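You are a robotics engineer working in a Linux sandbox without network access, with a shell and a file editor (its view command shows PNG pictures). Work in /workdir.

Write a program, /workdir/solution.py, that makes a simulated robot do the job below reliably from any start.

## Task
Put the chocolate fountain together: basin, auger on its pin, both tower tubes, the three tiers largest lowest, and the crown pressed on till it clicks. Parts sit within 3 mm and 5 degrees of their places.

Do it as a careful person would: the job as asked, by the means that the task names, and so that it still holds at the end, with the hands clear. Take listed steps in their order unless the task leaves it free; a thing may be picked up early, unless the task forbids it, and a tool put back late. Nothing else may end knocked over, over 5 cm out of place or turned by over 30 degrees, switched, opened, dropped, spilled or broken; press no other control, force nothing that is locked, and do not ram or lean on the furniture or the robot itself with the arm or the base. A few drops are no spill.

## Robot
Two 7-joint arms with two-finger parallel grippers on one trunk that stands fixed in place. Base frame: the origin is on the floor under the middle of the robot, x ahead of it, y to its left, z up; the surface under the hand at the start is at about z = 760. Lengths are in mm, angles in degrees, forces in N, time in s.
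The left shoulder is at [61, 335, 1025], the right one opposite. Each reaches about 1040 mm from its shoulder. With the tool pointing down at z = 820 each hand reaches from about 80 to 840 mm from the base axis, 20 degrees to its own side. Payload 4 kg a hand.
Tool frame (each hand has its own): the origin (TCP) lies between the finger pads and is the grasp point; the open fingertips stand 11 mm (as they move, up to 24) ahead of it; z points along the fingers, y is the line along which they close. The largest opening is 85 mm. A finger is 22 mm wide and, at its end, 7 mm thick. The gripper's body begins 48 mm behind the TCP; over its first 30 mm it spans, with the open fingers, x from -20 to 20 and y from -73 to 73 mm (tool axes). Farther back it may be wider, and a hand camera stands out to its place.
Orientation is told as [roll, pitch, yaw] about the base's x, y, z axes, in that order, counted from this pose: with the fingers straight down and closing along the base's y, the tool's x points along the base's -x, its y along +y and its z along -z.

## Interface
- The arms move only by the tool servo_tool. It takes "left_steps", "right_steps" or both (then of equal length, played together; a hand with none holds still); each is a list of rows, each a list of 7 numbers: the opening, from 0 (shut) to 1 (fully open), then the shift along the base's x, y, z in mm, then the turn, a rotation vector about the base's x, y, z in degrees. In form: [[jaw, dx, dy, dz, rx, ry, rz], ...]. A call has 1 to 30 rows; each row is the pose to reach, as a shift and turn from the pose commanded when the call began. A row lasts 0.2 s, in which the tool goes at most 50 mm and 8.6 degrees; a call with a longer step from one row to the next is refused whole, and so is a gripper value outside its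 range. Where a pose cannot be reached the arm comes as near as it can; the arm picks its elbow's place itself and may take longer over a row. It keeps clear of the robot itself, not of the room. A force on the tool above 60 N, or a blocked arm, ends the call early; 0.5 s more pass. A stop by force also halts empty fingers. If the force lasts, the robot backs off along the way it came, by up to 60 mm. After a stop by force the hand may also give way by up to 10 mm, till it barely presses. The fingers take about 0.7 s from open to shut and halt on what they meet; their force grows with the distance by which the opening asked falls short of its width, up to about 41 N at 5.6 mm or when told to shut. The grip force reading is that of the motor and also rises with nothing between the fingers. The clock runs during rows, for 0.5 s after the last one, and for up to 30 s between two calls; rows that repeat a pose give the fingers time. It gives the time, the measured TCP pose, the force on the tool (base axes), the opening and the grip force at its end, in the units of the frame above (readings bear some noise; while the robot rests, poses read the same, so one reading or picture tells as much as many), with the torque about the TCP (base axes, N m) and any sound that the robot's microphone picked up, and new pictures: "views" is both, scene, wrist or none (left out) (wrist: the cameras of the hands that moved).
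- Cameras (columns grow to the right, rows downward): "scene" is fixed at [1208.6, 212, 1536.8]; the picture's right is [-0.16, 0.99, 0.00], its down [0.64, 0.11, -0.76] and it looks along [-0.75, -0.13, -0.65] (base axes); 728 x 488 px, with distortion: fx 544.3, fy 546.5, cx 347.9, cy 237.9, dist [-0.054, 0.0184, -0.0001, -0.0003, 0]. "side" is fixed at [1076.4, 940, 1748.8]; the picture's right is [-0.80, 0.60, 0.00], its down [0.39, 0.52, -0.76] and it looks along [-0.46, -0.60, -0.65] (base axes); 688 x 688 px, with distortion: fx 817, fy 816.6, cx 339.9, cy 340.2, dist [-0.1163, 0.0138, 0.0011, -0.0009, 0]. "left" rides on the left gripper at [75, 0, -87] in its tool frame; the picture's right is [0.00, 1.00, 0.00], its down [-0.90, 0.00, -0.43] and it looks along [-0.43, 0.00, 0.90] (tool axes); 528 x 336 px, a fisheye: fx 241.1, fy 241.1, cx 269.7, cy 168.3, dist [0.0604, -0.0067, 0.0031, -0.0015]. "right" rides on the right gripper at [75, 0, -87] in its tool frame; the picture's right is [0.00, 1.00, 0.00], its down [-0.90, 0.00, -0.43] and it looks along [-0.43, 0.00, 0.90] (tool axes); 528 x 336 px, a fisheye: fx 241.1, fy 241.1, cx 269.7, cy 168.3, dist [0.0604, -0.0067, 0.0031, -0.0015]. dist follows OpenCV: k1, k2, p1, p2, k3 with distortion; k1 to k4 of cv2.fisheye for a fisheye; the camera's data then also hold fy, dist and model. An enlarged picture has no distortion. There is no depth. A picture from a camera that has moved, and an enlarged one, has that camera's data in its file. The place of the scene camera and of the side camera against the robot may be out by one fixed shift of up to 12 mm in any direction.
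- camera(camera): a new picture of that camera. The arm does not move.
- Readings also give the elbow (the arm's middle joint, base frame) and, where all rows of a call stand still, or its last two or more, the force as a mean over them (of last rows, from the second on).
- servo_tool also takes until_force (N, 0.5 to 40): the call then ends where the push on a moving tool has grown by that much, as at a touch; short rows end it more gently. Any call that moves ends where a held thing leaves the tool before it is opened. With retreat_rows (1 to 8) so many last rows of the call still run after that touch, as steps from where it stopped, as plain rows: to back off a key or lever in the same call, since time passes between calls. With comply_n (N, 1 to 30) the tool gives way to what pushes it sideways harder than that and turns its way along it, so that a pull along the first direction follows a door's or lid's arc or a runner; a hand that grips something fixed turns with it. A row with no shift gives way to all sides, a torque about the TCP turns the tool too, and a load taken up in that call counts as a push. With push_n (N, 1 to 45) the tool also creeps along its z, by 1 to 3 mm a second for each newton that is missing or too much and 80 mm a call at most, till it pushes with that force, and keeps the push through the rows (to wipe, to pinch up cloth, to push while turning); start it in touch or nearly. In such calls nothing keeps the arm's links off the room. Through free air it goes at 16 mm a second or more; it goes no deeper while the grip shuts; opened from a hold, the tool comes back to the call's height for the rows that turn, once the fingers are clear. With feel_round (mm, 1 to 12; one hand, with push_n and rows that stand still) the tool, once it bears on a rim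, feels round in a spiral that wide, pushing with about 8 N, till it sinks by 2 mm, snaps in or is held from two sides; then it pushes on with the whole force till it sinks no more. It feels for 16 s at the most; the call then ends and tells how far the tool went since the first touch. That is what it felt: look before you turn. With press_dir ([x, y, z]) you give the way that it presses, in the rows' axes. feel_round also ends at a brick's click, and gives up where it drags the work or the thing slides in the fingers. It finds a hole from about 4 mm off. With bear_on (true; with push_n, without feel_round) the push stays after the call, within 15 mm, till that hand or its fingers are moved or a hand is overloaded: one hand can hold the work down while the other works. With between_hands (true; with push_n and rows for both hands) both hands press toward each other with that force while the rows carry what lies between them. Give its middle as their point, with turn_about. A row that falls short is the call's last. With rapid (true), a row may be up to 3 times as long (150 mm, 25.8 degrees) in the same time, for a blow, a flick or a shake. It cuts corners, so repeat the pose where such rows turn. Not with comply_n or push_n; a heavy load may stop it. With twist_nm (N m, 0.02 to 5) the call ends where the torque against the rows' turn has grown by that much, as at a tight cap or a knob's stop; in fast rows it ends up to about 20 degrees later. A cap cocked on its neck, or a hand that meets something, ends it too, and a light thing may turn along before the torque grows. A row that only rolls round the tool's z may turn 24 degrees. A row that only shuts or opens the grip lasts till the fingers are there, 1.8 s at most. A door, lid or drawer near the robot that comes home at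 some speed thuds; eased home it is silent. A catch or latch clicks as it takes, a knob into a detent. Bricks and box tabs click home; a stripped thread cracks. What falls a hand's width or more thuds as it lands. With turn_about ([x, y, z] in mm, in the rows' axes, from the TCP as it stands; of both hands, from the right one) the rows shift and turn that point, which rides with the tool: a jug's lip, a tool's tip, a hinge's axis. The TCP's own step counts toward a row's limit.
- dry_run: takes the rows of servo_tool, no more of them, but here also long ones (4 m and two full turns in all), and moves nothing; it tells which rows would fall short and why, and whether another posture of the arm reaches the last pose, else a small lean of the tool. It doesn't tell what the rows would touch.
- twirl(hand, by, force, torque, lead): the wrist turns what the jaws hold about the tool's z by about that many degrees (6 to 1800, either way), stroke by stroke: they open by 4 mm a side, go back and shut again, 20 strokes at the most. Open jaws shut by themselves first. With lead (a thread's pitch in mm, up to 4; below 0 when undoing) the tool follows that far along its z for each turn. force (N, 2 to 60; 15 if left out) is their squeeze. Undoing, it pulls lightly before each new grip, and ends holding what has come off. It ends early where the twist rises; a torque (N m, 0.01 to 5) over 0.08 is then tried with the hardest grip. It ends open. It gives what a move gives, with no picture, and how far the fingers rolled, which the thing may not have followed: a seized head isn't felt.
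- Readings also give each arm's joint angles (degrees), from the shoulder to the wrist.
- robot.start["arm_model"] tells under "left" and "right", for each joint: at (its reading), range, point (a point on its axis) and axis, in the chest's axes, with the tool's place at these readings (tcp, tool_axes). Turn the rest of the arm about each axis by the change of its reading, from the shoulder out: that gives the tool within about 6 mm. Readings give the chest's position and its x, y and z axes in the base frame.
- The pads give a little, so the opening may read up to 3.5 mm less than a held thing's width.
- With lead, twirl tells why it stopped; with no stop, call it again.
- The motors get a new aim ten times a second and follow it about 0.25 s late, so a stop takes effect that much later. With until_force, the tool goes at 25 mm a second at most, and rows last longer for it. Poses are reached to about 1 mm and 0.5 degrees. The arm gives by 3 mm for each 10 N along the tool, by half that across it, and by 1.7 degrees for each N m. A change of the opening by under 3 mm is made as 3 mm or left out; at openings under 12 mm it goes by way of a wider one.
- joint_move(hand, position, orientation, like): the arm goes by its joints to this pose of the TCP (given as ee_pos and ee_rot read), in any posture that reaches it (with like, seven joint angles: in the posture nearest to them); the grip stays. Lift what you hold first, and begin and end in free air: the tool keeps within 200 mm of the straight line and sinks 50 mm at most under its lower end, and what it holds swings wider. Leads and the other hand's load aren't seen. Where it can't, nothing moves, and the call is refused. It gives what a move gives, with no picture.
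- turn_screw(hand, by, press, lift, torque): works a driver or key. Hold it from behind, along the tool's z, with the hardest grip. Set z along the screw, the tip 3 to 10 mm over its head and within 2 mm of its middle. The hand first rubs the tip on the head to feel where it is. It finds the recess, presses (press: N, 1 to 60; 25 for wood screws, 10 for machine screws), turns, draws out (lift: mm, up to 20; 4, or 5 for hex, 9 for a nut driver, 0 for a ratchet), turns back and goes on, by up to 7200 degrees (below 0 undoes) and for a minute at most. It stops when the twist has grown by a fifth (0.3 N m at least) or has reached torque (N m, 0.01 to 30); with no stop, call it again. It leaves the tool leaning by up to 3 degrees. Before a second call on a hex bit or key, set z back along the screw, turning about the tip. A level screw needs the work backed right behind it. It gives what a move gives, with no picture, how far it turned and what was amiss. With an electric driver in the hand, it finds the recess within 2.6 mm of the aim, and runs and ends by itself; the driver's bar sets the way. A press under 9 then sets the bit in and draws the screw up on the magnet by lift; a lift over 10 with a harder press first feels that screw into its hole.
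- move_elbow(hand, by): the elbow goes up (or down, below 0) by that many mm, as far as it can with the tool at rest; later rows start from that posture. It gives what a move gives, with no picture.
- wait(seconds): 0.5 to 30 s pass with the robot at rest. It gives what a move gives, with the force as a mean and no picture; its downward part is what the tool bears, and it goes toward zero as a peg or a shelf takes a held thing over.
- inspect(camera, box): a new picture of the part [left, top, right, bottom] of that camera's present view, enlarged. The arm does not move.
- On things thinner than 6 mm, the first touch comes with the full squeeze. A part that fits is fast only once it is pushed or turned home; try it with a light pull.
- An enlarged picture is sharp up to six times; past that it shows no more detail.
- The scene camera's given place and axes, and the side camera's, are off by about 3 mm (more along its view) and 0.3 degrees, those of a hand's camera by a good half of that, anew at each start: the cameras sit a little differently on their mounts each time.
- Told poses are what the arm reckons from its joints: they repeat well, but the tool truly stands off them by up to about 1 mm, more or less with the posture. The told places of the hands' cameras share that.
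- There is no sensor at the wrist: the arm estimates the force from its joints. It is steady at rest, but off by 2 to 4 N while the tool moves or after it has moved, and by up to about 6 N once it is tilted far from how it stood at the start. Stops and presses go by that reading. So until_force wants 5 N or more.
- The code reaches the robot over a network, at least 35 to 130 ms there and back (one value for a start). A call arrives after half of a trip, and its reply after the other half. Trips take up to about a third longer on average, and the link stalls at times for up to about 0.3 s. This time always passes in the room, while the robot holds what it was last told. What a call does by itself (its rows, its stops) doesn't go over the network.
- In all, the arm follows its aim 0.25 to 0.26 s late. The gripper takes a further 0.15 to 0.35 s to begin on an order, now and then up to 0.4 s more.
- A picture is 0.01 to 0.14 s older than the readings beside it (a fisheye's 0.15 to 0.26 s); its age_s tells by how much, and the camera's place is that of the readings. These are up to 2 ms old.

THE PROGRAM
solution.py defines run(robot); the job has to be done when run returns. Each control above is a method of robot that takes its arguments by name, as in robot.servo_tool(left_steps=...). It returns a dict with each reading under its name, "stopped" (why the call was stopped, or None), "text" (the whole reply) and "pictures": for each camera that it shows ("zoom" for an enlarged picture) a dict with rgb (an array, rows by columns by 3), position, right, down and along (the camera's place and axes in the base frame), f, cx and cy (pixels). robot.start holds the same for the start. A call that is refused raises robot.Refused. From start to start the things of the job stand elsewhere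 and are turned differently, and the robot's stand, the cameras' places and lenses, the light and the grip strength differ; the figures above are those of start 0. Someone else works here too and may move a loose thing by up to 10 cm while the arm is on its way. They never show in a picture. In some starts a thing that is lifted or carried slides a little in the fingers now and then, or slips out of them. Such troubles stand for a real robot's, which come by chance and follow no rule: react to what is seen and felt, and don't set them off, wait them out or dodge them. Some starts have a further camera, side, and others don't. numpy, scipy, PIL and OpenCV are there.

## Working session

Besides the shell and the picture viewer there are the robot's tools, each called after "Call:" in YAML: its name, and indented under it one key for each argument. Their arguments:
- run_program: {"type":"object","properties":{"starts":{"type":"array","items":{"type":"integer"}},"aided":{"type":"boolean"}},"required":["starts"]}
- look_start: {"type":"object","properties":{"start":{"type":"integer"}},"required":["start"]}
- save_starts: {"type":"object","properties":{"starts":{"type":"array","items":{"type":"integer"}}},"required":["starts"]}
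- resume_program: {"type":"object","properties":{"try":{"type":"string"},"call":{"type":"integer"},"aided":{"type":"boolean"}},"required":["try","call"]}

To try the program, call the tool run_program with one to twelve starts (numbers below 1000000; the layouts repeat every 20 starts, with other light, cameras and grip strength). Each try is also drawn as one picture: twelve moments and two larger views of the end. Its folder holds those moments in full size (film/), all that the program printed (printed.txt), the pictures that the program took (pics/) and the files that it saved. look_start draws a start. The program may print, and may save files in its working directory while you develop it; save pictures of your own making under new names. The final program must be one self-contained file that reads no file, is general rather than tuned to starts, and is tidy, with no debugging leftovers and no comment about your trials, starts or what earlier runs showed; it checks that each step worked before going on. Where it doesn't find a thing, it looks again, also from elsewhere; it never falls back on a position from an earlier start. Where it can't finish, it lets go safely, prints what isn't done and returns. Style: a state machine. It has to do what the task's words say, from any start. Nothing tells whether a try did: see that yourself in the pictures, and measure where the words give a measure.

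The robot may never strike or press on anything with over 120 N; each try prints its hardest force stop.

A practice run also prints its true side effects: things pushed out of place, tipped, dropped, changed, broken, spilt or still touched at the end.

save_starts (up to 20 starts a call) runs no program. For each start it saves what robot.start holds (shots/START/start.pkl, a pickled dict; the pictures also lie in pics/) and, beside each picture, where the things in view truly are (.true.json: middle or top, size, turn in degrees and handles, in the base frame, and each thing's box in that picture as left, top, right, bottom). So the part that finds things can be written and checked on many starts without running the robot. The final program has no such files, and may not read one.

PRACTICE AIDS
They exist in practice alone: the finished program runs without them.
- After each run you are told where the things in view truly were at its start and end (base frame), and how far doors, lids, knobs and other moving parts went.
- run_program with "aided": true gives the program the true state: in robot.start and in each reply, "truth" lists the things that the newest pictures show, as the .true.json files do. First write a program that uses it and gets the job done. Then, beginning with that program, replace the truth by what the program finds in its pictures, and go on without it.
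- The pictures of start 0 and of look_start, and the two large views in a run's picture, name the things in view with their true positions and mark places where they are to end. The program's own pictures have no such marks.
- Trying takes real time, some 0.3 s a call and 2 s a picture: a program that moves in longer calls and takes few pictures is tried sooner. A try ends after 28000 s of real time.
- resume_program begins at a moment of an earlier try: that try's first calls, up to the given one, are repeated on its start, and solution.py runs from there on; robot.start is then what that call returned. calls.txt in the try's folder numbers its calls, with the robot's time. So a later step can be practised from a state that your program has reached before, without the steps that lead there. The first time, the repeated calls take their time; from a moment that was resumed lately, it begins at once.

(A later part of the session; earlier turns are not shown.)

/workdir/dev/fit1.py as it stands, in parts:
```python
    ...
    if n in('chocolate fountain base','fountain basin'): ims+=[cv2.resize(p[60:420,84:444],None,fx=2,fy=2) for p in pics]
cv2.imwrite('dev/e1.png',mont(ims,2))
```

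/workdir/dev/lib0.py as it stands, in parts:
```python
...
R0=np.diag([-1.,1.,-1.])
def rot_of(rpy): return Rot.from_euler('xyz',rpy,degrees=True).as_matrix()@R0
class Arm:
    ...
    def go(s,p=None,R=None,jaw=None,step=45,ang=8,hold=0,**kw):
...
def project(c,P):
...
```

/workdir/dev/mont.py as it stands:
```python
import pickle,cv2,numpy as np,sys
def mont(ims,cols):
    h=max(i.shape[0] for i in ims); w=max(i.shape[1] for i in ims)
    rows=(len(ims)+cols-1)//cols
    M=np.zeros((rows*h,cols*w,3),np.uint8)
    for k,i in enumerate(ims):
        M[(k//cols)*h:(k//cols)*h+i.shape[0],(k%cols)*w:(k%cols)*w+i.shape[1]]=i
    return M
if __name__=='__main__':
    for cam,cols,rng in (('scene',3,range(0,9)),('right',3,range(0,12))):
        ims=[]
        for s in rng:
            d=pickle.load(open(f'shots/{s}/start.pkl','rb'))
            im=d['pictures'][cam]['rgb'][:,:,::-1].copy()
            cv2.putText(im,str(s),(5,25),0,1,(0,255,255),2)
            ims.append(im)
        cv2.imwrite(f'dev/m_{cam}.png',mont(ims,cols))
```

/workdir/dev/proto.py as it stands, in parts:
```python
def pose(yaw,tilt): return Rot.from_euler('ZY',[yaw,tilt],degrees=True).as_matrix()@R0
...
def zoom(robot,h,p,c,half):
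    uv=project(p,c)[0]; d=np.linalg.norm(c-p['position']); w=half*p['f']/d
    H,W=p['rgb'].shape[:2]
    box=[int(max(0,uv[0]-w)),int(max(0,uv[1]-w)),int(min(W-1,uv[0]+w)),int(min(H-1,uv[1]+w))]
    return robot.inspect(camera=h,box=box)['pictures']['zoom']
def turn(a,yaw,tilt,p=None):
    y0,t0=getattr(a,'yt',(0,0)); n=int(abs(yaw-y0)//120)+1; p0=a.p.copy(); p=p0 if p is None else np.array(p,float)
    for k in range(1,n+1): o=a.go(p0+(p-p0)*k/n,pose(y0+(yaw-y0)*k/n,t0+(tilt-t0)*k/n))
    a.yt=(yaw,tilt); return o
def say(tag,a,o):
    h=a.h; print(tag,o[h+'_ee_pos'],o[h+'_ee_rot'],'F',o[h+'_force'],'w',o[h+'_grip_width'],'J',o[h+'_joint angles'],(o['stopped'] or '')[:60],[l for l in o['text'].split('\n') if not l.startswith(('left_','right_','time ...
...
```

```bash
cd /workdir; sed -e 's/\["[a-z]* joints allow[^]]*\]"\]*//' runs/005_start0/printed.txt | cut -c1-230 | head -48
```

```text
fountain basin at [534.5, 308.0, 788.1] [0.1, 0.0, 0.0] F [0.4, 0.1, -0.2] w 53.1 J [-26.7, 52.9, -49.6, 98.5, 49.5, 53.2, 136.2]  
 shut [534.4, 308.2, 788.0] [0.1, 0.0, 0.0] F [0.3, 0.1, -0.3] w 30.7 J [-26.7, 52.9, -49.6, 98.5, 49.6, 53.2, 136.2]  
 up [534.3, 307.3, 812.8] [0.1, 0.0, 0.1] F [1.6, -1.3, 0.7] w 30.7 J [-28.0, 51.3, -52.6, 97.6, 48.1, 56.5, 137.2]  
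 over [505.2, 70.8, 877.5] [0.1, 0.0, 0.0] F [1.1, -1.4, -1.8] w 30.7 J [1.6, 48.7, -53.3, 85.2, 41.0, 67.0, 118.0]  
   truth [([505.0, 70.0, 868.0], 0, -83.0)]
 down [505.2, 70.6, 837.9] [0.2, 0.0, 0.1] F [0.9, -1.5, 0.8] w 30.7 J [2.5, 51.5, -50.9, 87.7, 43.5, 62.2, 116.0] stopped in row 6 (left hand): the force on the tool changed  , "stopped in row 6 (left hand): the force on the tool
   foot at 810.2951199983532
   truth [([505.0, 70.0, 828.0], 0, -83.0, [810.0, 846.0])]
auger at [568.0, -76.9, 917.7] [-0.2, 0.0, 0.0] F [0.5, -1.2, 1.8] w 29.4 J [0.8, 53.6, -58.8, 69.3, 44.5, 79.8, 124.8]  
 shut [567.9, -76.9, 919.1] [-0.1, 0.0, 0.0] F [0.7, -1.1, 1.1] w 8.0 J [0.8, 53.4, -58.9, 69.2, 44.4, 79.9, 124.8]  
 up [567.9, -77.0, 943.9] [-0.1, 0.0, 0.0] F [0.0, -1.0, -1.0] w 8.0 J [1.1, 52.0, -59.4, 66.7, 43.2, 82.9, 126.0]  
 over [504.7, 69.9, 996.8] [-0.1, 0.0, -5.0] F [0.2, 0.5, -0.5] w 8.0 J [22.5, 52.3, -56.9, 50.9, 41.6, 93.0, 111.8]  
   truth [([505.0, 69.0, 920.0], 0, -90.0)]
 down [505.5, 70.5, 973.4] [-0.1, 0.0, -5.1] F [-0.5, 0.2, 2.4] w 8.0 J [21.8, 53.2, -56.3, 54.1, 41.8, 89.6, 110.8] stopped in row 5 (right hand): the force on the tool changed , "stopped in row 5 (right hand): the force on the t
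   foot at 827.0350063468444
   truth [([505.0, 70.0, 896.0], 0, -90.0, [826.0, 966.0])]
wide tower tube at [514.8, -183.2, 835.8] [0.2, 42.1, -134.9] F [-0.3, -0.9, 1.3] w 60.5 J [-36.4, 48.6, -52.5, 131.5, -17.7, -17.7, 69.3]  
 shut [514.7, -183.3, 836.0] [0.2, 42.0, -134.9] F [0.0, -1.3, 1.6] w 37.1 J [-36.4, 48.5, -52.5, 131.5, -17.8, -17.7, 69.3]  
 up [514.5, -183.6, 861.1] [0.3, 42.0, -134.8] F [-0.5, 0.2, -0.2] w 37.1 J [-37.6, 43.6, -53.8, 130.7, -19.2, -12.9, 67.8]  
 over [499.9, 64.4, 1050.8] [0.2, 42.1, -134.8] F [-0.1, 0.4, 0.0] w 37.1 J [21.0, 16.7, -24.5, 103.1, 14.3, 19.9, -8.4]  
   truth [([505.0, 69.0, 1013.0], 0, -122.0)]
 down [499.8, 64.6, 889.4] [0.1, 42.2, -134.9] F [0.3, 0.4, 2.7] w 37.1 J [39.9, 31.1, -0.2, 116.9, 17.9, -10.5, -13.8] stopped in row 22 (right hand): the force on the tool change , "stopped in row 22 (right hand): the force on t
   foot at 813.0202114576574
   truth [([505.0, 69.0, 851.0], 0, -122.0, [813.0, 889.0])]
narrow tower tube at [502.2, -376.5, 838.2] [-0.1, -0.2, -0.2] F [0.7, -0.2, 1.0] w 53.1 J [-47.4, 64.1, -81.2, 102.4, 66.2, 76.7, 129.6]  
 shut [503.2, -376.4, 838.9] [-0.2, -0.2, -0.3] F [-0.4, -1.1, 3.8] w 31.4 J [-47.2, 64.1, -81.1, 102.2, 66.1, 76.8, 129.6]  
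 up [503.0, -376.4, 863.3] [-0.1, -0.3, -0.3] F [0.3, 0.0, -1.0] w 31.4 J [-47.8, 61.9, -82.9, 100.8, 63.4, 78.6, 131.1]  
 over [505.2, 69.7, 1053.2] [-0.1, -0.2, -0.2] F [0.8, 0.2, 0.3] w 31.4 J [23.9, 54.3, -70.3, 40.9, 52.7, 105.2, 116.3]  
   truth [([507.0, 69.0, 1019.0], 0, 84.0)]
 down [504.8, 70.0, 953.5] [-0.1, -0.3, -0.2] F [0.3, -0.8, 1.8] w 31.4 J [18.1, 59.5, -71.5, 57.1, 55.1, 92.6, 108.8] stopped in row 14 (right hand): the force on the tool change , "stopped in row 14 (right hand): the force on th
   foot at 874.8951199983533
   truth [([506.0, 69.0, 919.0], 0, 84.0, [875.0, 963.0])]
large fountain tier at [418.3, 411.2, 865.6] [5.4, 8.8, -46.8] F [1.1, -1.5, 0.2] w 67.8 J [-51.1, 68.0, -95.5, 114.8, 70.4, 95.6, 163.4]  
 shut [418.4, 411.2, 865.9] [5.4, 8.8, -46.8] F [1.1, -1.8, 0.1] w 0.0 J [-51.2, 68.0, -95.5, 114.8, 70.4, 95.6, 163.4]  
 up [418.6, 411.0, 891.0] [5.5, 8.8, -46.8] F [1.7, -0.4, 0.6] w 0.0 J [-51.5, 66.1, -98.3, 112.9, 67.7, 97.8, 164.7]  
 over [359.2, -44.4, 1071.6] [5.5, 8.7, -46.7] F [0.4, -0.5, -0.6] w 0.0 J [25.6, 46.4, -73.2, 59.8, 44.0, 109.8, 144.2]  
   truth [([565.0, 526.0, 779.0], 0, -62.0)]
 down [359.1, -45.0, 943.3] [5.5, 8.7, -46.7] F [1.4, -0.7, 1.0] w 0.0 J [22.1, 53.4, -70.9, 76.7, 47.9, 93.3, 137.3]  
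   foot at 838.0
   truth [([565.0, 526.0, 779.0], 0, -62.0, [760.0, 798.0])]
medium fountain tier at [462.8, -73.7, 801.6] [0.0, 0.1, 0.3] F [0.5, 0.6, -0.3] w 60.2 J [-3.9, 62.2, -68.4, 97.2, 62.8, 67.5, 97.9]  
 shut [463.0, -74.2, 801.7] [0.1, 0.1, 0.2] F [0.3, 1.0, -0.6] w 0.0 J [-4.0, 62.2, -68.4, 97.3, 62.8, 67.5, 97.9]  
 up [463.3, -74.1, 827.2] [0.1, 0.0, 0.2] F [-0.4, 0.1, 0.0] w 0.0 J [-4.5, 60.0, -70.1, 96.2, 60.2, 69.6, 99.5]  
 over [505.0, 70.2, 1007.1] [0.1, 0.1, 0.2] F [1.6, -0.6, 0.7] w 0.0 J [20.6, 56.2, -70.5, 49.2, 52.4, 98.7, 113.4]  
   truth [([440.0, -162.0, 780.0], 0, -84.0)]
 down [505.4, 70.1, 990.0] [0.1, 0.1, 0.3] F [0.9, -0.6, 1.8] w 0.0 J [19.6, 57.5, -71.5, 51.8, 53.6, 97.0, 112.0] stopped in row 4 (right hand): the force on the tool changed , "stopped in row 4 (right hand): the force on the too
   foot at 948.0982030838177
 feel [504.5, 66.4, 990.0] [0.3, -0.2, 0.2] F [0.9, 0.2, 8.4] w 0.0 J [18.8, 56.7, -70.8, 53.3, 52.6, 95.8, 111.8]  , 'the right tool went since the first touch: [-1.3, -3.7, 0.2]']
```

View /workdir/runs/005_start0/film.png

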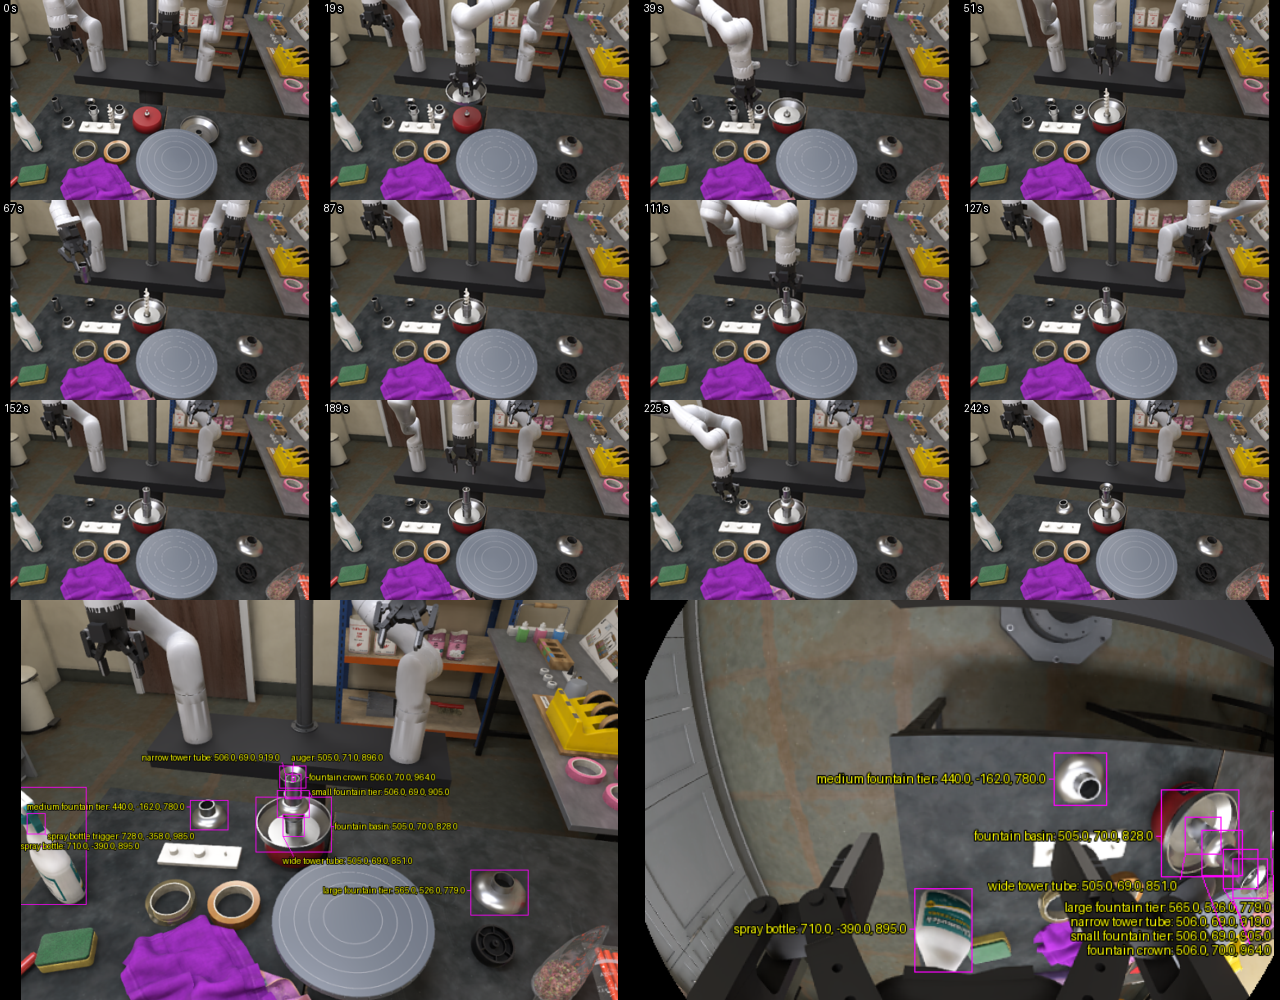

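```bash
cd /workdir; tail -12 runs/005_start0/calls.txt | cut -c1-200; cat dev/lib0.py > solution.py; sed -n '1,/^def run/p' dev/proto.py | head -n -1 >> solution.py; cat >> solution.py <<'E'
def run(robot):
    a=Arm(robot,'right'); L=Arm(robot,'left'); a.jaw=0
    for f in (15,20,25,30,35,40,45):
        o=a.go(push_n=f,hold=6); say(f'push {f}',a,o); print([k for k in o if not k.startswith(('left','right'))], o.get('sound'))
        if 'click' in o['text']: break
    a.p=np.array(o['right_ee_pos']); a.go(a.p+[0,0,3]); a.go(jaw=.9,hold=2); o=a.go(a.p+[0,0,80],views='scene')
    print([(x['centre'],x['tilt'],x['yaw'],x['foot_top_z']) for x in o['truth'] if 'crown' in x['name']])
    for rows in ([[1,0,-200,0,0,0,0]],[[1,0,-200,0,0,0,0],[1,600,0,0,0,0,0],[1,0,0,0,0,0,100]]):
        o=robot.dry_run(right_steps=rows); print({k:v for k,v in o.items() if k not in('pictures','truth')})
    o=L.go([400,400,1150],R0); L.p=np.array(o['left_ee_pos']); L.R=rot_of(o['left_ee_rot']); o=L.go([400,400,1150],R0,jaw=1); say('L',L,o)
    out={}
    a.go([450,-150,1050],jaw=1)
    Rl=Rot.from_euler('x',-90,degrees=True).as_matrix()@R0
    L.go([480,250,1130],Rl)
    for tag,yaw,jaw in (('side',0,1),('open',-90,1),('w53',-90,53/85),('w10',-90,10/85)):
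        a.go(R=pose(yaw,0),jaw=jaw,hold=3); o=L.go(hold=1,views='wrist'); p=robot.camera(camera='left')['pictures']['left']
        out[tag]=(p,zoom(robot,'left',p,a.p+[0,0,120],170),np.array(o['right_ee_pos']),rot_of(o['right_ee_rot']))
    pickle.dump(out,open('explore.pkl','wb'))
E
```

```text
119 225.3 s servo_tool
120 226.9 s servo_tool
121 229.2 s servo_tool
122 230.4 s servo_tool
123 230.5 s inspect
124 232.5 s servo_tool
125 235.1 s servo_tool
126 237.6 s servo_tool
127 238.6 s servo_tool
128 239.4 s servo_tool
129 242.2 s servo_tool
130 242.4 s inspect
```

Call:
resume_program:
  try: "005_start0"
  call: 124
  aided: true

```text
start 0: the program ran to its end; ended at 280 s after 32 calls; force stops 0; side effects: none; picture: runs/006_start0/film.png
truly, at the start (base frame, mm): fountain basin middle [534.0, 308.0, 778.0], turned -83.0 degrees; auger middle [568.0, -77.0, 842.0], turned -85.0 degrees; wide tower tube middle [520.0, -178.0, 798.0], turned -122.0 degrees; large fountain tier middle [565.0, 526.0, 779.0], turned -62.0 degrees; narrow tower tube middle [503.0, -376.0, 804.0], turned 84.0 degrees; medium fountain tier middle [463.0, -74.0, 780.0], turned -86.0 degrees; small fountain tier middle [572.0, -293.0, 777.0], turned -89.0 degrees; fountain crown middle [425.0, -242.0, 771.0], turned -155.0 degrees; spray bottle trigger middle [728.0, -358.0, 985.0], turned to -0.0 degrees (shut 0.0, open 20.0); drying stand middle [573.0, -136.0, 773.0], turned -85.0 degrees; spray bottle middle [710.0, -390.0, 895.0], turned -120.0 degrees; chocolate fountain base middle [505.0, 70.0, 802.0], turned -90.0 degrees; clear tape roll middle [710.0, -150.0, 772.0], turned 110.0 degrees; turntable plate middle [762.0, 220.0, 871.0], turned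 to -0.0 degrees (shut 0.0, open 360.0); brown tape roll middle [695.0, -20.0, 772.0], turned 110.0 degrees
truly, at the end (base frame, mm): fountain basin middle [505.0, 70.0, 828.0], turned -83.0 degrees; auger middle [505.0, 71.0, 896.0], turned -91.0 degrees; wide tower tube middle [506.0, 70.0, 851.0], turned -122.0 degrees; large fountain tier middle [565.0, 526.0, 779.0], turned -62.0 degrees; narrow tower tube middle [506.0, 70.0, 919.0], turned 83.0 degrees; medium fountain tier middle [440.0, -162.0, 780.0], turned -84.0 degrees; small fountain tier middle [507.0, 70.0, 905.0], turned -89.0 degrees; fountain crown middle [506.0, 70.0, 963.0], turned -164.0 degrees; drying stand middle [573.0, -137.0, 773.0], turned -85.0 degrees; chocolate fountain base middle [505.0, 70.0, 802.0], turned -90.0 degrees; spray bottle trigger middle [728.0, -358.0, 985.0], turned to -0.0 degrees (shut 0.0, open 20.0); clear tape roll middle [710.0, -150.0, 772.0], turned 110.0 degrees; brown tape roll middle [695.0, -20.0, 772.0], turned 110.0 degrees; turntable plate middle [762.0, 220.0, 871.0], turned to -0.0 degrees (shut 0.0, open 360.0); spray bottle middle [710.0, -390.0, 895.0], turned -120.0 degrees; cake turntable middle [762.0, 220.0, 807.0], turned 90.0 degrees
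truly, parts that move: spray bottle trigger turns from 0 (shut) to 20 (open) degrees: -0 at the start, -0 to -0 on the way, -0 at the end; turntable plate turns from 0 (shut) to 360 (open) degrees: -0 at the start, -0 to -0 on the way, -0 at the end
ut the tool's z of: [310.0, -70.0]"]
['stopped', 'text', 'time', 'chest position', 'chest axes', 'truth', 'pictures'] None
push 20 [505.5, 70.2, 980.6] [0.3, -0.2, 0.0] F [1.1, -2.2, 20.0] w 53.1 J [19.0, 57.8, -71.4, 53.6, 53.8, 95.3, 111.0]  ["right joints allow a turn about the tool's z of: [310.0, -70.0]"]
['stopped', 'text', 'time', 'chest position', 'chest axes', 'truth', 'pictures'] None
push 25 [505.5, 70.6, 975.2] [0.4, -0.3, 0.1] F [0.7, -2.0, 20.6] w 52.8 J [18.7, 58.1, -71.2, 54.5, 53.8, 94.5, 110.8]  ["right joints allow a turn about the tool's z of: [310.0, -70.0]"]
['stopped', 'text', 'time', 'chest position', 'chest axes', 'truth', 'pictures'] None
push 30 [504.5, 69.7, 950.0] [0.0, -0.1, 0.2] F [0.3, -2.0, 11.4] w 49.6 J [18.1, 59.4, -70.4, 57.4, 54.3, 91.8, 109.5]  ["right joints allow a turn about the tool's z of: [310.0, -70.0]"]
['stopped', 'text', 'time', 'chest position', 'chest axes', 'truth', 'pictures'] None
push 35 [505.2, 70.3, 948.5] [0.3, -0.8, 0.1] F [-0.5, -3.2, 34.5] w 49.6 J [17.8, 59.1, -70.2, 58.4, 54.4, 90.7, 109.0]  ["right joints allow a turn about the tool's z of: [330.0, -70.0]", 'heard: snap']
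['stopped', 'text', 'time', 'chest position', 'chest axes', 'heard', 'truth', 'pictures'] None
push 40 [505.4, 70.3, 948.4] [0.3, -1.0, 0.0] F [-1.3, -4.0, 40.0] w 49.6 J [17.8, 59.0, -70.1, 58.6, 54.5, 90.5, 108.9]  ["right joints allow a turn about the tool's z of: [330.0, -70.0]"]
['stopped', 'text', 'time', 'chest position', 'chest axes', 'truth', 'pictures'] None
push 45 [505.8, 70.4, 948.4] [0.3, -1.1, -0.1] F [-2.4, -5.3, 45.4] w 49.6 J [17.8, 58.9, -70.0, 58.7, 54.6, 90.4, 108.7]  ["right joints allow a turn about the tool's z of: [330.0, -70.0]"]
['stopped', 'text', 'time', 'chest position', 'chest axes', 'truth', 'pictures'] None
[([506.0, 70.0, 963.0], 0, -164.0, [952.0, 974.0])]
{'stopped': None, 'text': 'every row is in reach', 'every row is in reach': ''}
{'stopped': None, 'text': 'right hand would fall short: row 2, 3 (row 2: joint 4 at its end (1 is at the shoulder); short by 443.0 mm and 0.0 degrees; another posture of the arm reaches the last pose)', 'right hand would fall short': 'row 2, 3 (row 2: joint 4 at its end (1 is at the shoulder); short by 443.0 mm and 0.0 degrees; another posture of the arm reaches the last pose)'}
L [400.4, 400.6, 1150.3] [-0.1, 0.1, 0.2] F [0.8, -1.9, 0.2] w 85.1 J [104.7, -30.7, 75.9, 84.0, 30.3, 102.4, 156.0]  ["left joints allow a turn about the tool's z of: [40.0, -360.0]"]
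```

```bash
cd /workdir; cat > dev/ex4.py <<'E'
import pickle,cv2,sys,numpy as np
sys.path.insert(0,'dev')
from mont import mont
from lib0 import *
out=pickle.load(open('runs/006_start0/explore.pkl','rb'))
ims=[]
for n,(p,z,pos,R) in out.items():
    ax=R[:,2]; rad=R[:,0] if n=='side' else R[:,1]
    S=2.4 if n=='side' else 4
    a=-(np.arange(860)[::-1]/S-35); r=(np.arange(620)-310)/S
    B,A=np.meshgrid(r,a)
    P=pos+A[...,None]*ax+B[...,None]*rad
    uv=project(z,P.reshape(-1,3)).reshape(860,620,2).astype(np.float32)
    im=cv2.remap(z['rgb'][:,:,::-1].copy(),uv[...,0],uv[...,1],cv2.INTER_CUBIC)
    im=(255*(im/255.)**.6).astype(np.uint8)
    for k in range(-320,40,20):
        y=int(859+(k-35)*S); cv2.line(im,(0,y),(619,y),(0,200,0),1); cv2.putText(im,str(k),(2,y-2),0,.45,(0,255,255),1)
    for k in range(-120,121,20):
        x=int(310+k*S); cv2.line(im,(x,0),(x,859),(0,160,0),1); cv2.putText(im,str(k),(x+2,12),0,.45,(0,255,255),1)
    if n!='w53': ims.append(im)
cv2.imwrite('dev/e1.png',mont(ims,3))
E
python3 dev/ex4.py
```

```text
(no output)
```

View /workdir/dev/e1.png

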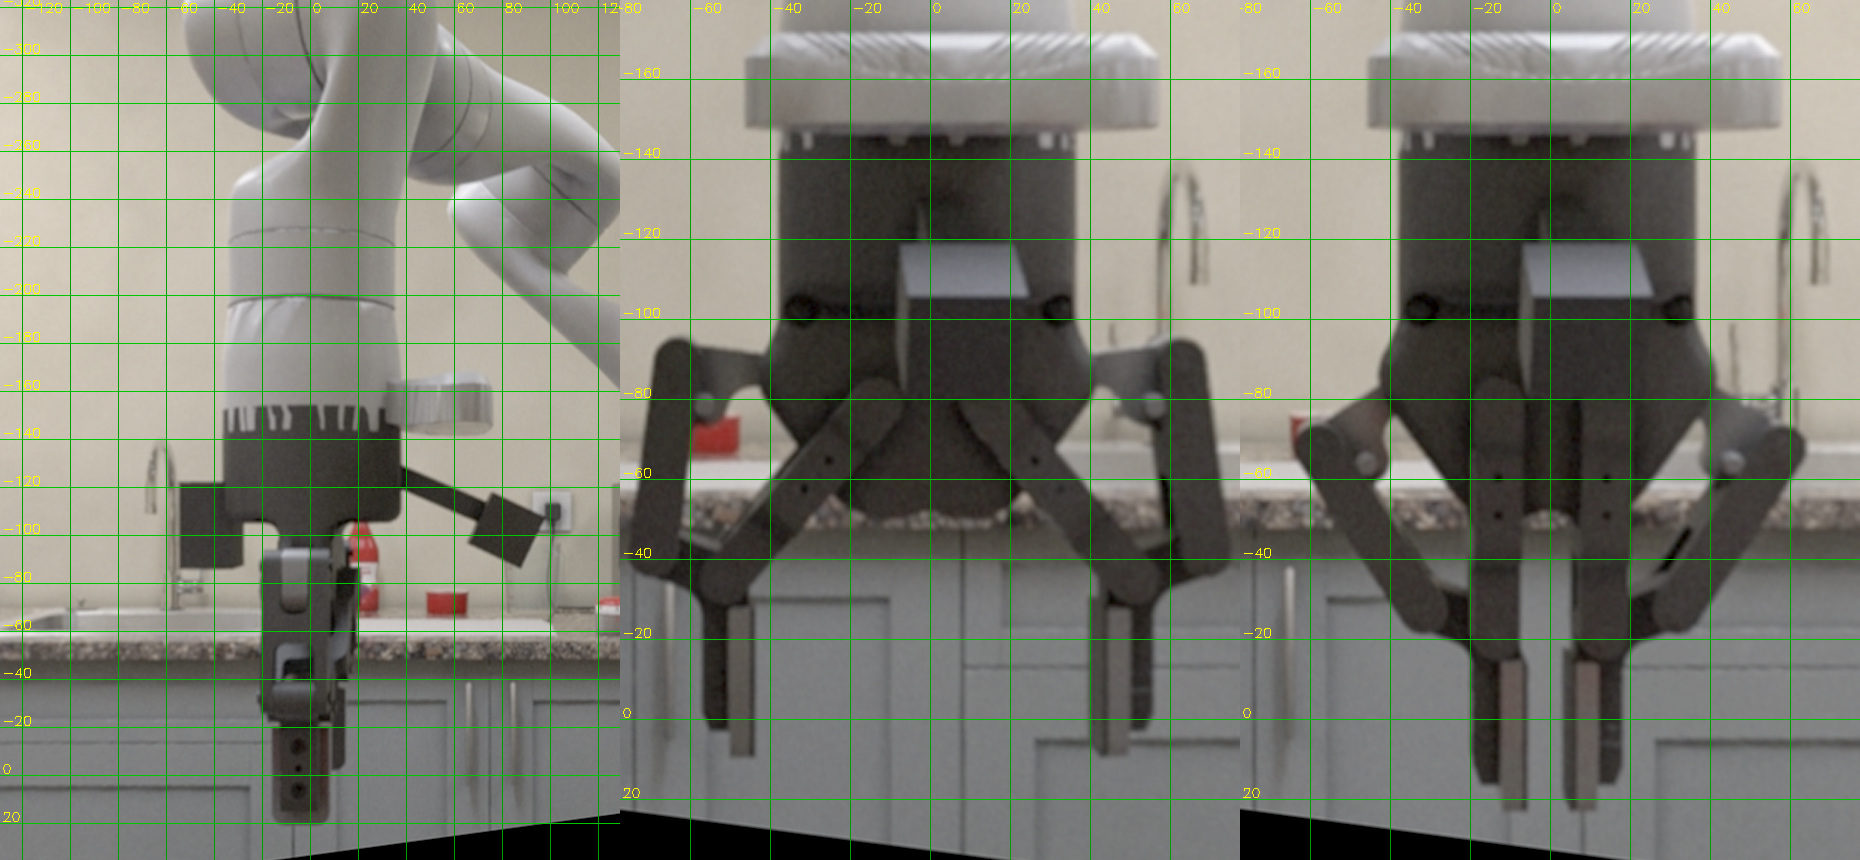

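```bash
cd /workdir; cat dev/lib0.py > solution.py; sed -n '1,/^def run/p' dev/proto.py | head -n -1 >> solution.py; cat >> solution.py <<'E'
def run(robot):
    T={t['name']:t for t in robot.start['truth']}
    A={h:Arm(robot,h) for h in ('left','right')}; S={'left':1,'right':-1}
    mount={}
    for h,a in A.items():
        p=robot.start['pictures'][h]; mount[h]={k:a.R.T@(p[k]-(a.p if k=='position' else 0)) for k in('position','right','down','along')}
    def cam(h):
        a=A[h]; c=dict(robot.start['pictures'][h]); c.update({k:a.R@v+(a.p if k=='position' else 0) for k,v in mount[h].items()}); return c
    def rec(h,p,o): return dict(hand=h,pic=p,pos=o[h+'_ee_pos'],rot=o[h+'_ee_rot'],w=o[h+'_grip_width'])
    out=dict(survey=[],calib=[],look=[],start=robot.start['pictures'])
    for h,a in A.items(): a.go([a.p[0],a.p[1],1080])
    Rs=pose(0,15)
    for x,yl,yr in ((440,130,-170),(440,430,-430),(620,430,-430),(620,130,-170)):
        rl=A['left'].rows([x,yl,1070],Rs,1); rr=A['right'].rows([x,yr,1070],Rs,1); n=max(len(rl),len(rr))+1
        rl+=[rl[-1]]*(n-len(rl)); rr+=[rr[-1]]*(n-len(rr))
        o=robot.servo_tool(left_steps=np.array(rl).tolist(),right_steps=np.array(rr).tolist(),views='wrist')
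        A['left'].p=np.array([x,yl,1070.]); A['right'].p=np.array([x,yr,1070.]); A['left'].R=A['right'].R=Rs
        print(o['left_ee_pos'],o['right_ee_pos'],o['left_ee_rot'],o['right_ee_rot'],o['left_joint angles'],o['right_joint angles'])
        for h in A: out['survey'].append(rec(h,o['pictures'][h],o))
        T.update({t['name']:t for t in o['truth']})
    B=np.array(T['chocolate fountain base']['centre'],float); B[2]=826
    for h,a in A.items(): a.yt=(0,15); turn(a,0,0,[380,380*S[h],1100])
    for h,a in A.items():
        for u,tilt,off in ((0,0,[0,0,330]),(0,0,[0,0,210]),(90,44,[-60,0,280]),(180,0,[0,0,230]),(180,0,[0,60*S[h],330])):
            R=pose(u*S[h],tilt); turn(a,u*S[h],tilt,B+off-R@mount[h]['position']); o=a.go(hold=0)
            print(h,u,tilt,np.round(o[h+'_ee_pos']-a.p,1),o[h+'_ee_rot'],o[h+'_joint angles'])
            out['calib'].append(rec(h,zoom(robot,h,cam(h),B-[0,0,10],80),o))
        turn(a,0,0,[380,380*S[h],1100])
    for n in ['fountain basin','large fountain tier','auger','wide tower tube','narrow tower tube','medium fountain tier','small fountain tier','fountain crown']:
        t=T[n]; c=np.array(t['centre'],float); h='left' if c[1]>B[1]+80 else 'right'; a=A[h]
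        if n=='auger': A['left'].go([380,380,1100])
        o=a.go([c[0]+40,c[1],1060],hold=1)
        T2={t['name']:t for t in o.get('truth',[])}
        z=robot.inspect(camera=h,box=[int(v) for v in np.r_[project(cam(h),c)[0]-(m:=max(45,(max(t['size'][:2])/2+22)*241/(1147-c[2]))),project(cam(h),c)[0]+m]])
        out['look'].append(dict(rec(h,z['pictures']['zoom'],o),name=n,truth=[t for t in z.get('truth',[]) if t['name']==n]))
    out['T']=T
    pickle.dump(out,open('data.pkl','wb'))
E
```

```text
(no output)
```

Call:
run_program:
  starts: [0,4,16]
  aided: true

```text
start 0: the program crashed; ended at 0 s after 0 calls; force stops 0; side effects: none; picture: runs/007_start0/film.png
truly, at the start (base frame, mm): fountain basin middle [534.0, 308.0, 778.0], turned -83.0 degrees; auger middle [568.0, -77.0, 842.0], turned -85.0 degrees; wide tower tube middle [520.0, -178.0, 798.0], turned -122.0 degrees; large fountain tier middle [565.0, 526.0, 779.0], turned -62.0 degrees; narrow tower tube middle [503.0, -376.0, 804.0], turned 84.0 degrees; medium fountain tier middle [463.0, -74.0, 780.0], turned -86.0 degrees; small fountain tier middle [572.0, -293.0, 777.0], turned -89.0 degrees; fountain crown middle [425.0, -242.0, 771.0], turned -155.0 degrees; spray bottle trigger middle [728.0, -358.0, 985.0], turned to -0.0 degrees (shut 0.0, open 20.0); drying stand middle [573.0, -136.0, 773.0], turned -85.0 degrees; spray bottle middle [710.0, -390.0, 895.0], turned -120.0 degrees; chocolate fountain base middle [505.0, 70.0, 802.0], turned -90.0 degrees; clear tape roll middle [710.0, -150.0, 772.0], turned 110.0 degrees; turntable plate middle [762.0, 220.0, 871.0], turned to -0.0 degrees (shut 0.0, open 360.0); brown tape roll middle [695.0,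 -20.0, 772.0], turned 110.0 degrees
truly, at the end (base frame, mm): fountain basin middle [534.0, 308.0, 778.0], turned -83.0 degrees; auger middle [568.0, -77.0, 842.0], turned -85.0 degrees; wide tower tube middle [520.0, -178.0, 798.0], turned -122.0 degrees; large fountain tier middle [565.0, 526.0, 779.0], turned -62.0 degrees; narrow tower tube middle [503.0, -376.0, 804.0], turned 84.0 degrees; medium fountain tier middle [463.0, -74.0, 780.0], turned -86.0 degrees; small fountain tier middle [572.0, -293.0, 777.0], turned -89.0 degrees; fountain crown middle [425.0, -242.0, 771.0], turned -155.0 degrees; spray bottle trigger middle [728.0, -358.0, 985.0], turned to -0.0 degrees (shut 0.0, open 20.0); drying stand middle [573.0, -136.0, 773.0], turned -85.0 degrees; spray bottle middle [710.0, -390.0, 895.0], turned -120.0 degrees; chocolate fountain base middle [505.0, 70.0, 802.0], turned -90.0 degrees; clear tape roll middle [710.0, -150.0, 772.0], turned 110.0 degrees; turntable plate middle [762.0, 220.0, 871.0], turned to -0.0 degrees (shut 0.0, open 360.0); brown tape roll middle [695.0, -20.0, 772.0], turned 110.0 degrees
truly, parts that move: spray bottle trigger turns from 0 (shut) to 20 (open) degrees: -0 at the start, -0 to -0 on the way, -0 at the end; turntable plate turns from 0 (shut) to 360 (open) degrees: -0 at the start, -0 to -0 on the way, -0 at the end
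Traceback (most recent call last):
  File "solution.py", line 90
    z=robot.inspect(camera=h,box=[int(v) for v in np.r_[project(cam(h),c)[0]-(m:=max(45,(max(t['size'][:2])/2+22)*241/(1147-c[2]))),project(cam(h),c)[0]+m]])
                                                                              ^^^^^^^^^^^^^^^^^^^^^^^^^^^^^^^^^^^^^^^^^^^^^^^^^^^^
SyntaxError: assignment expression cannot be used in a comprehension iterable expression

start 4: the program crashed; ended at 0 s after 0 calls; force stops 0; side effects: none; picture: runs/007_start4/film.png
truly, at the start (base frame, mm): fountain basin middle [463.0, 289.0, 778.0], turned -77.0 degrees; auger middle [514.0, -131.0, 842.0], turned -90.0 degrees; wide tower tube middle [514.0, -191.0, 810.0], turned -90.0 degrees; large fountain tier middle [446.0, 514.0, 779.0], turned 20.0 degrees; narrow tower tube middle [514.0, -353.0, 777.0], turned 178.0 degrees; medium fountain tier middle [406.0, -141.0, 780.0], turned -85.0 degrees; small fountain tier middle [409.0, -261.0, 777.0], turned 25.0 degrees; fountain crown middle [463.0, -376.0, 771.0], turned -67.0 degrees; spray bottle trigger middle [678.0, -408.0, 985.0], turned to -0.0 degrees (shut 0.0, open 20.0); turntable plate middle [712.0, 170.0, 871.0], turned to -0.0 degrees (shut 0.0, open 360.0); chocolate fountain base middle [455.0, 20.0, 802.0], turned -90.0 degrees; spray bottle middle [660.0, -440.0, 895.0], turned -120.0 degrees; drying stand middle [514.0, -191.0, 773.0], turned -90.0 degrees; brown tape roll middle [645.0, -70.0, 772.0], turned 110.0 degrees; cake turntable middle [712.0, 170.0, 807.0], turned 90.0 degrees; clear tape roll middle [660.0, -200.0, 772.0], turned 110.0 degrees
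truly, at the end (base frame, mm): fountain basin middle [463.0, 289.0, 778.0], turned -77.0 degrees; auger middle [514.0, -131.0, 842.0], turned -90.0 degrees; wide tower tube middle [514.0, -191.0, 810.0], turned -90.0 degrees; large fountain tier middle [446.0, 514.0, 779.0], turned 20.0 degrees; narrow tower tube middle [514.0, -353.0, 777.0], turned 178.0 degrees; medium fountain tier middle [406.0, -141.0, 780.0], turned -85.0 degrees; small fountain tier middle [409.0, -261.0, 777.0], turned 25.0 degrees; fountain crown middle [463.0, -376.0, 771.0], turned -67.0 degrees; spray bottle trigger middle [678.0, -408.0, 985.0], turned to -0.0 degrees (shut 0.0, open 20.0); turntable plate middle [712.0, 170.0, 871.0], turned to -0.0 degrees (shut 0.0, open 360.0); chocolate fountain base middle [455.0, 20.0, 802.0], turned -90.0 degrees; spray bottle middle [660.0, -440.0, 895.0], turned -120.0 degrees; drying stand middle [514.0, -191.0, 773.0], turned -90.0 degrees; brown tape roll middle [645.0, -70.0, 772.0], turned 110.0 degrees; cake turntable middle [712.0, 170.0, 807.0], turned 90.0 degrees; clear tape roll middle [660.0, -200.0, 772.0], turned 110.0 degrees
truly, parts that move: spray bottle trigger turns from 0 (shut) to 20 (open) degrees: -0 at the start, -0 to -0 on the way, -0 at the end; turntable plate turns from 0 (shut) to 360 (open) degrees: -0 at the start, -0 to -0 on the way, -0 at the end
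Traceback (most recent call last):
  File "solution.py", line 90
    z=robot.inspect(camera=h,box=[int(v) for v in np.r_[project(cam(h),c)[0]-(m:=max(45,(max(t['size'][:2])/2+22)*241/(1147-c[2]))),project(cam(h),c)[0]+m]])
                                                                              ^^^^^^^^^^^^^^^^^^^^^^^^^^^^^^^^^^^^^^^^^^^^^^^^^^^^
SyntaxError: assignment expression cannot be used in a comprehension iterable expression

start 16: the program crashed; ended at 0 s after 0 calls; force stops 0; side effects: none; picture: runs/007_start16/film.png
truly, at the start (base frame, mm): fountain basin middle [511.0, 278.0, 778.0], turned 163.0 degrees; auger middle [577.0, -90.0, 842.0], turned -91.0 degrees; wide tower tube middle [626.0, -286.0, 782.0], turned 26.0 degrees; large fountain tier middle [499.0, 510.0, 779.0], turned -71.0 degrees; narrow tower tube middle [424.0, -347.0, 804.0], turned -23.0 degrees; medium fountain tier middle [445.0, -85.0, 780.0], turned -98.0 degrees; small fountain tier middle [439.0, -229.0, 777.0], turned -100.0 degrees; fountain crown middle [536.0, -383.0, 771.0], turned 90.0 degrees; spray bottle trigger middle [728.0, -358.0, 985.0], turned to -0.0 degrees (shut 0.0, open 20.0); drying stand middle [575.0, -150.0, 773.0], turned -91.0 degrees; spray bottle middle [710.0, -390.0, 895.0], turned -120.0 degrees; chocolate fountain base middle [505.0, 70.0, 802.0], turned -90.0 degrees; clear tape roll middle [710.0, -150.0, 772.0], turned 110.0 degrees; turntable plate middle [762.0, 220.0, 871.0], turned to -0.0 degrees (shut 0.0, open 360.0); brown tape roll middle [695.0, -20.0, 772.0], turned 110.0 degrees
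truly, at the end (base frame, mm): fountain basin middle [511.0, 278.0, 778.0], turned 163.0 degrees; auger middle [577.0, -90.0, 842.0], turned -91.0 degrees; wide tower tube middle [626.0, -286.0, 782.0], turned 26.0 degrees; large fountain tier middle [499.0, 510.0, 779.0], turned -71.0 degrees; narrow tower tube middle [424.0, -347.0, 804.0], turned -23.0 degrees; medium fountain tier middle [445.0, -85.0, 780.0], turned -98.0 degrees; small fountain tier middle [439.0, -229.0, 777.0], turned -100.0 degrees; fountain crown middle [536.0, -383.0, 771.0], turned 90.0 degrees; spray bottle trigger middle [728.0, -358.0, 985.0], turned to -0.0 degrees (shut 0.0, open 20.0); drying stand middle [575.0, -150.0, 773.0], turned -91.0 degrees; spray bottle middle [710.0, -390.0, 895.0], turned -120.0 degrees; chocolate fountain base middle [505.0, 70.0, 802.0], turned -90.0 degrees; clear tape roll middle [710.0, -150.0, 772.0], turned 110.0 degrees; turntable plate middle [762.0, 220.0, 871.0], turned to -0.0 degrees (shut 0.0, open 360.0); brown tape roll middle [695.0, -20.0, 772.0], turned 110.0 degrees
truly, parts that move: spray bottle trigger turns from 0 (shut) to 20 (open) degrees: -0 at the start, -0 to -0 on the way, -0 at the end; turntable plate turns from 0 (shut) to 360 (open) degrees: -0 at the start, -0 to -0 on the way, -0 at the end
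Traceback (most recent call last):
  File "solution.py", line 90
    z=robot.inspect(camera=h,box=[int(v) for v in np.r_[project(cam(h),c)[0]-(m:=max(45,(max(t['size'][:2])/2+22)*241/(1147-c[2]))),project(cam(h),c)[0]+m]])
                                                                              ^^^^^^^^^^^^^^^^^^^^^^^^^^^^^^^^^^^^^^^^^^^^^^^^^^^^
SyntaxError: assignment expression cannot be used in a comprehension iterable expression
```

```bash
cd /workdir; python3 - <<'E'
s=open('solution.py').read()
i=s.index("        z=robot.inspect(camera=h,box=[int(v)"); j=s.index("\n",i)
s=s[:i]+"        m=max(45,(max(t['size'][:2])/2+22)*241/(1147-c[2])); uv=project(cam(h),c)[0]\n        z=robot.inspect(camera=h,box=[int(max(v,0)) for v in np.r_[uv-m,uv+m]])"+s[j:]
open('solution.py','w').write(s)
E
python3 -m py_compile solution.py && cp solution.py dev/collect.py
```

```text
(no output)
```

Call:
run_program:
  starts: [4]
  aided: true

```text
start 4: the program ran to its end; ended at 87 s after 59 calls; force stops 0; side effects: none; picture: runs/008_start4/film.png
truly, at the start (base frame, mm): fountain basin middle [463.0, 289.0, 778.0], turned -77.0 degrees; auger middle [514.0, -131.0, 842.0], turned -90.0 degrees; wide tower tube middle [514.0, -191.0, 810.0], turned -90.0 degrees; large fountain tier middle [446.0, 514.0, 779.0], turned 20.0 degrees; narrow tower tube middle [514.0, -353.0, 777.0], turned 178.0 degrees; medium fountain tier middle [406.0, -141.0, 780.0], turned -85.0 degrees; small fountain tier middle [409.0, -261.0, 777.0], turned 25.0 degrees; fountain crown middle [463.0, -376.0, 771.0], turned -67.0 degrees; spray bottle trigger middle [678.0, -408.0, 985.0], turned to -0.0 degrees (shut 0.0, open 20.0); turntable plate middle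 [712.0, 170.0, 871.0], turned to -0.0 degrees (shut 0.0, open 360.0); chocolate fountain base middle [455.0, 20.0, 802.0], turned -90.0 degrees; spray bottle middle [660.0, -440.0, 895.0], turned -120.0 degrees; drying stand middle [514.0, -191.0, 773.0], turned -90.0 degrees; brown tape roll middle [645.0, -70.0, 772.0], turned 110.0 degrees; cake turntable middle [712.0, 170.0, 807.0], turned 90.0 degrees; clear tape roll middle [660.0, -200.0, 772.0], turned 110.0 degrees
truly, at the end (base frame, mm): fountain basin middle [463.0, 289.0, 778.0], turned -77.0 degrees; auger middle [514.0, -131.0, 842.0], turned -90.0 degrees; wide tower tube middle [514.0, -191.0, 810.0], turned -90.0 degrees; large fountain tier middle [446.0, 514.0, 779.0], turned 20.0 degrees; narrow tower tube middle [514.0, -353.0, 777.0], turned 178.0 degrees; medium fountain tier middle [406.0, -141.0, 780.0], turned -85.0 degrees; small fountain tier middle [409.0, -261.0, 777.0], turned 25.0 degrees; fountain crown middle [463.0, -376.0, 771.0], turned -67.0 degrees; spray bottle trigger middle [678.0, -408.0, 985.0], turned to -0.0 degrees (shut 0.0, open 20.0); spray bottle middle [660.0, -440.0, 895.0], turned -120.0 degrees; drying stand middle [514.0, -191.0, 773.0], turned -90.0 degrees; clear tape roll middle [660.0, -200.0, 772.0], turned 110.0 degrees; sponge middle [800.0, -350.0, 776.0]
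truly, parts that move: spray bottle trigger turns from 0 (shut) to 20 (open) degrees: -0 at the start, -0 to -0 on the way, -0 at the end; turntable plate turns from 0 (shut) to 360 (open) degrees: -0 at the start, -0 to -0 on the way, -0 at the end
[439.7, 130.1, 1070.1] [439.2, -169.6, 1069.9] [-0.1, 15.1, 0.0] [-0.1, 14.8, -0.2] [11.0, 28.4, -21.5, 68.6, 2.2, 97.7, 148.7] [-14.9, 39.7, -70.1, 71.2, 25.7, 102.2, 130.3]
[440.1, 429.1, 1070.1] [439.5, -429.9, 1070.2] [0.0, 15.1, 0.0] [0.0, 14.8, -0.1] [-39.2, 28.7, -45.7, 74.7, 19.0, 99.7, 175.3] [-49.8, 40.3, -76.0, 74.7, 33.8, 106.8, 159.2]
[581.5, 429.0, 1069.2] [584.6, -429.5, 1068.2] [0.0, 14.8, 0.0] [-0.1, 14.5, -0.2] [-21.9, 50.7, -48.2, 35.2, 35.0, 117.6, 175.3] [-21.7, 50.9, -48.2, 34.7, 35.3, 117.4, 175.3]
[582.2, 128.9, 1070.8] [584.7, -169.8, 1069.1] [-0.3, 14.1, -0.1] [-0.1, 14.5, -0.2] [18.4, 50.8, 0.3, 24.5, -5.5, 117.9, 159.8] [6.3, 52.2, -39.8, 28.2, 24.9, 117.8, 152.8]
left 0 0 [-38.7  -0.8  -1.1] [0.1, -0.3, 0.1] [11.3, 40.8, -57.0, 59.1, 33.6, 94.7, 122.4]
left 0 0 [-38.8  -0.3  -1. ] [0.1, -0.3, 0.1] [8.1, 45.8, -55.8, 75.6, 37.7, 77.4, 116.6]
left 90 44 [-38.7  -1.1  -0.2] [0.3, 43.8, 90.1] [-33.6, 31.4, -73.3, 120.6, -16.2, 25.8, 72.9]
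left 180 0 [-38.8  -0.1  -0.9] [0.2, -0.3, -179.9] [40.0, 19.9, -10.0, 97.9, 3.5, 62.6, -51.2]
left 180 0 [-38.6  -0.3  -0.9] [0.2, -0.3, -179.9] [33.9, 9.7, -8.8, 92.0, 1.2, 78.5, -43.0]
right 0 0 [-35.6   0.5  -1.5] [-0.1, -0.5, -0.2] [17.9, 44.1, -56.1, 52.2, 36.1, 97.5, 120.6]
right 0 0 [-35.8   0.7  -1.6] [-0.1, -0.5, -0.2] [13.8, 48.8, -55.3, 69.4, 39.3, 80.2, 114.6]
right 90 44 [-35.4   0.7  -1.7] [-0.2, 43.3, -90.2] [-24.0, 32.0, -70.2, 117.7, -11.0, 22.8, 63.7]
right 180 0 [-35.7   1.   -1.1] [-0.1, -0.4, 179.9] [47.6, 23.7, -4.3, 91.5, 1.5, 65.1, -52.3]
right 180 0 [-35.2   0.4  -2. ] [-0.1, -0.4, 179.9] [42.4, 13.7, -3.6, 86.9, 0.5, 79.6, -46.1]
```

```bash
cd /workdir; cat > dev/ex5.py <<'E'
import pickle,cv2,sys,numpy as np
sys.path.insert(0,'dev')
from mont import mont
D=pickle.load(open(sys.argv[1]+'/data.pkl','rb'))
cv2.imwrite('dev/e1.png',mont([r['pic']['rgb'][:,:,::-1] for r in D['survey']],3))
cv2.imwrite('dev/e2.png',mont([cv2.resize(r['pic']['rgb'][:,:,::-1],(400,400),interpolation=cv2.INTER_AREA) for r in D['look']],4))
E
python3 dev/ex5.py runs/008_start4
```

```text
(no output)
```

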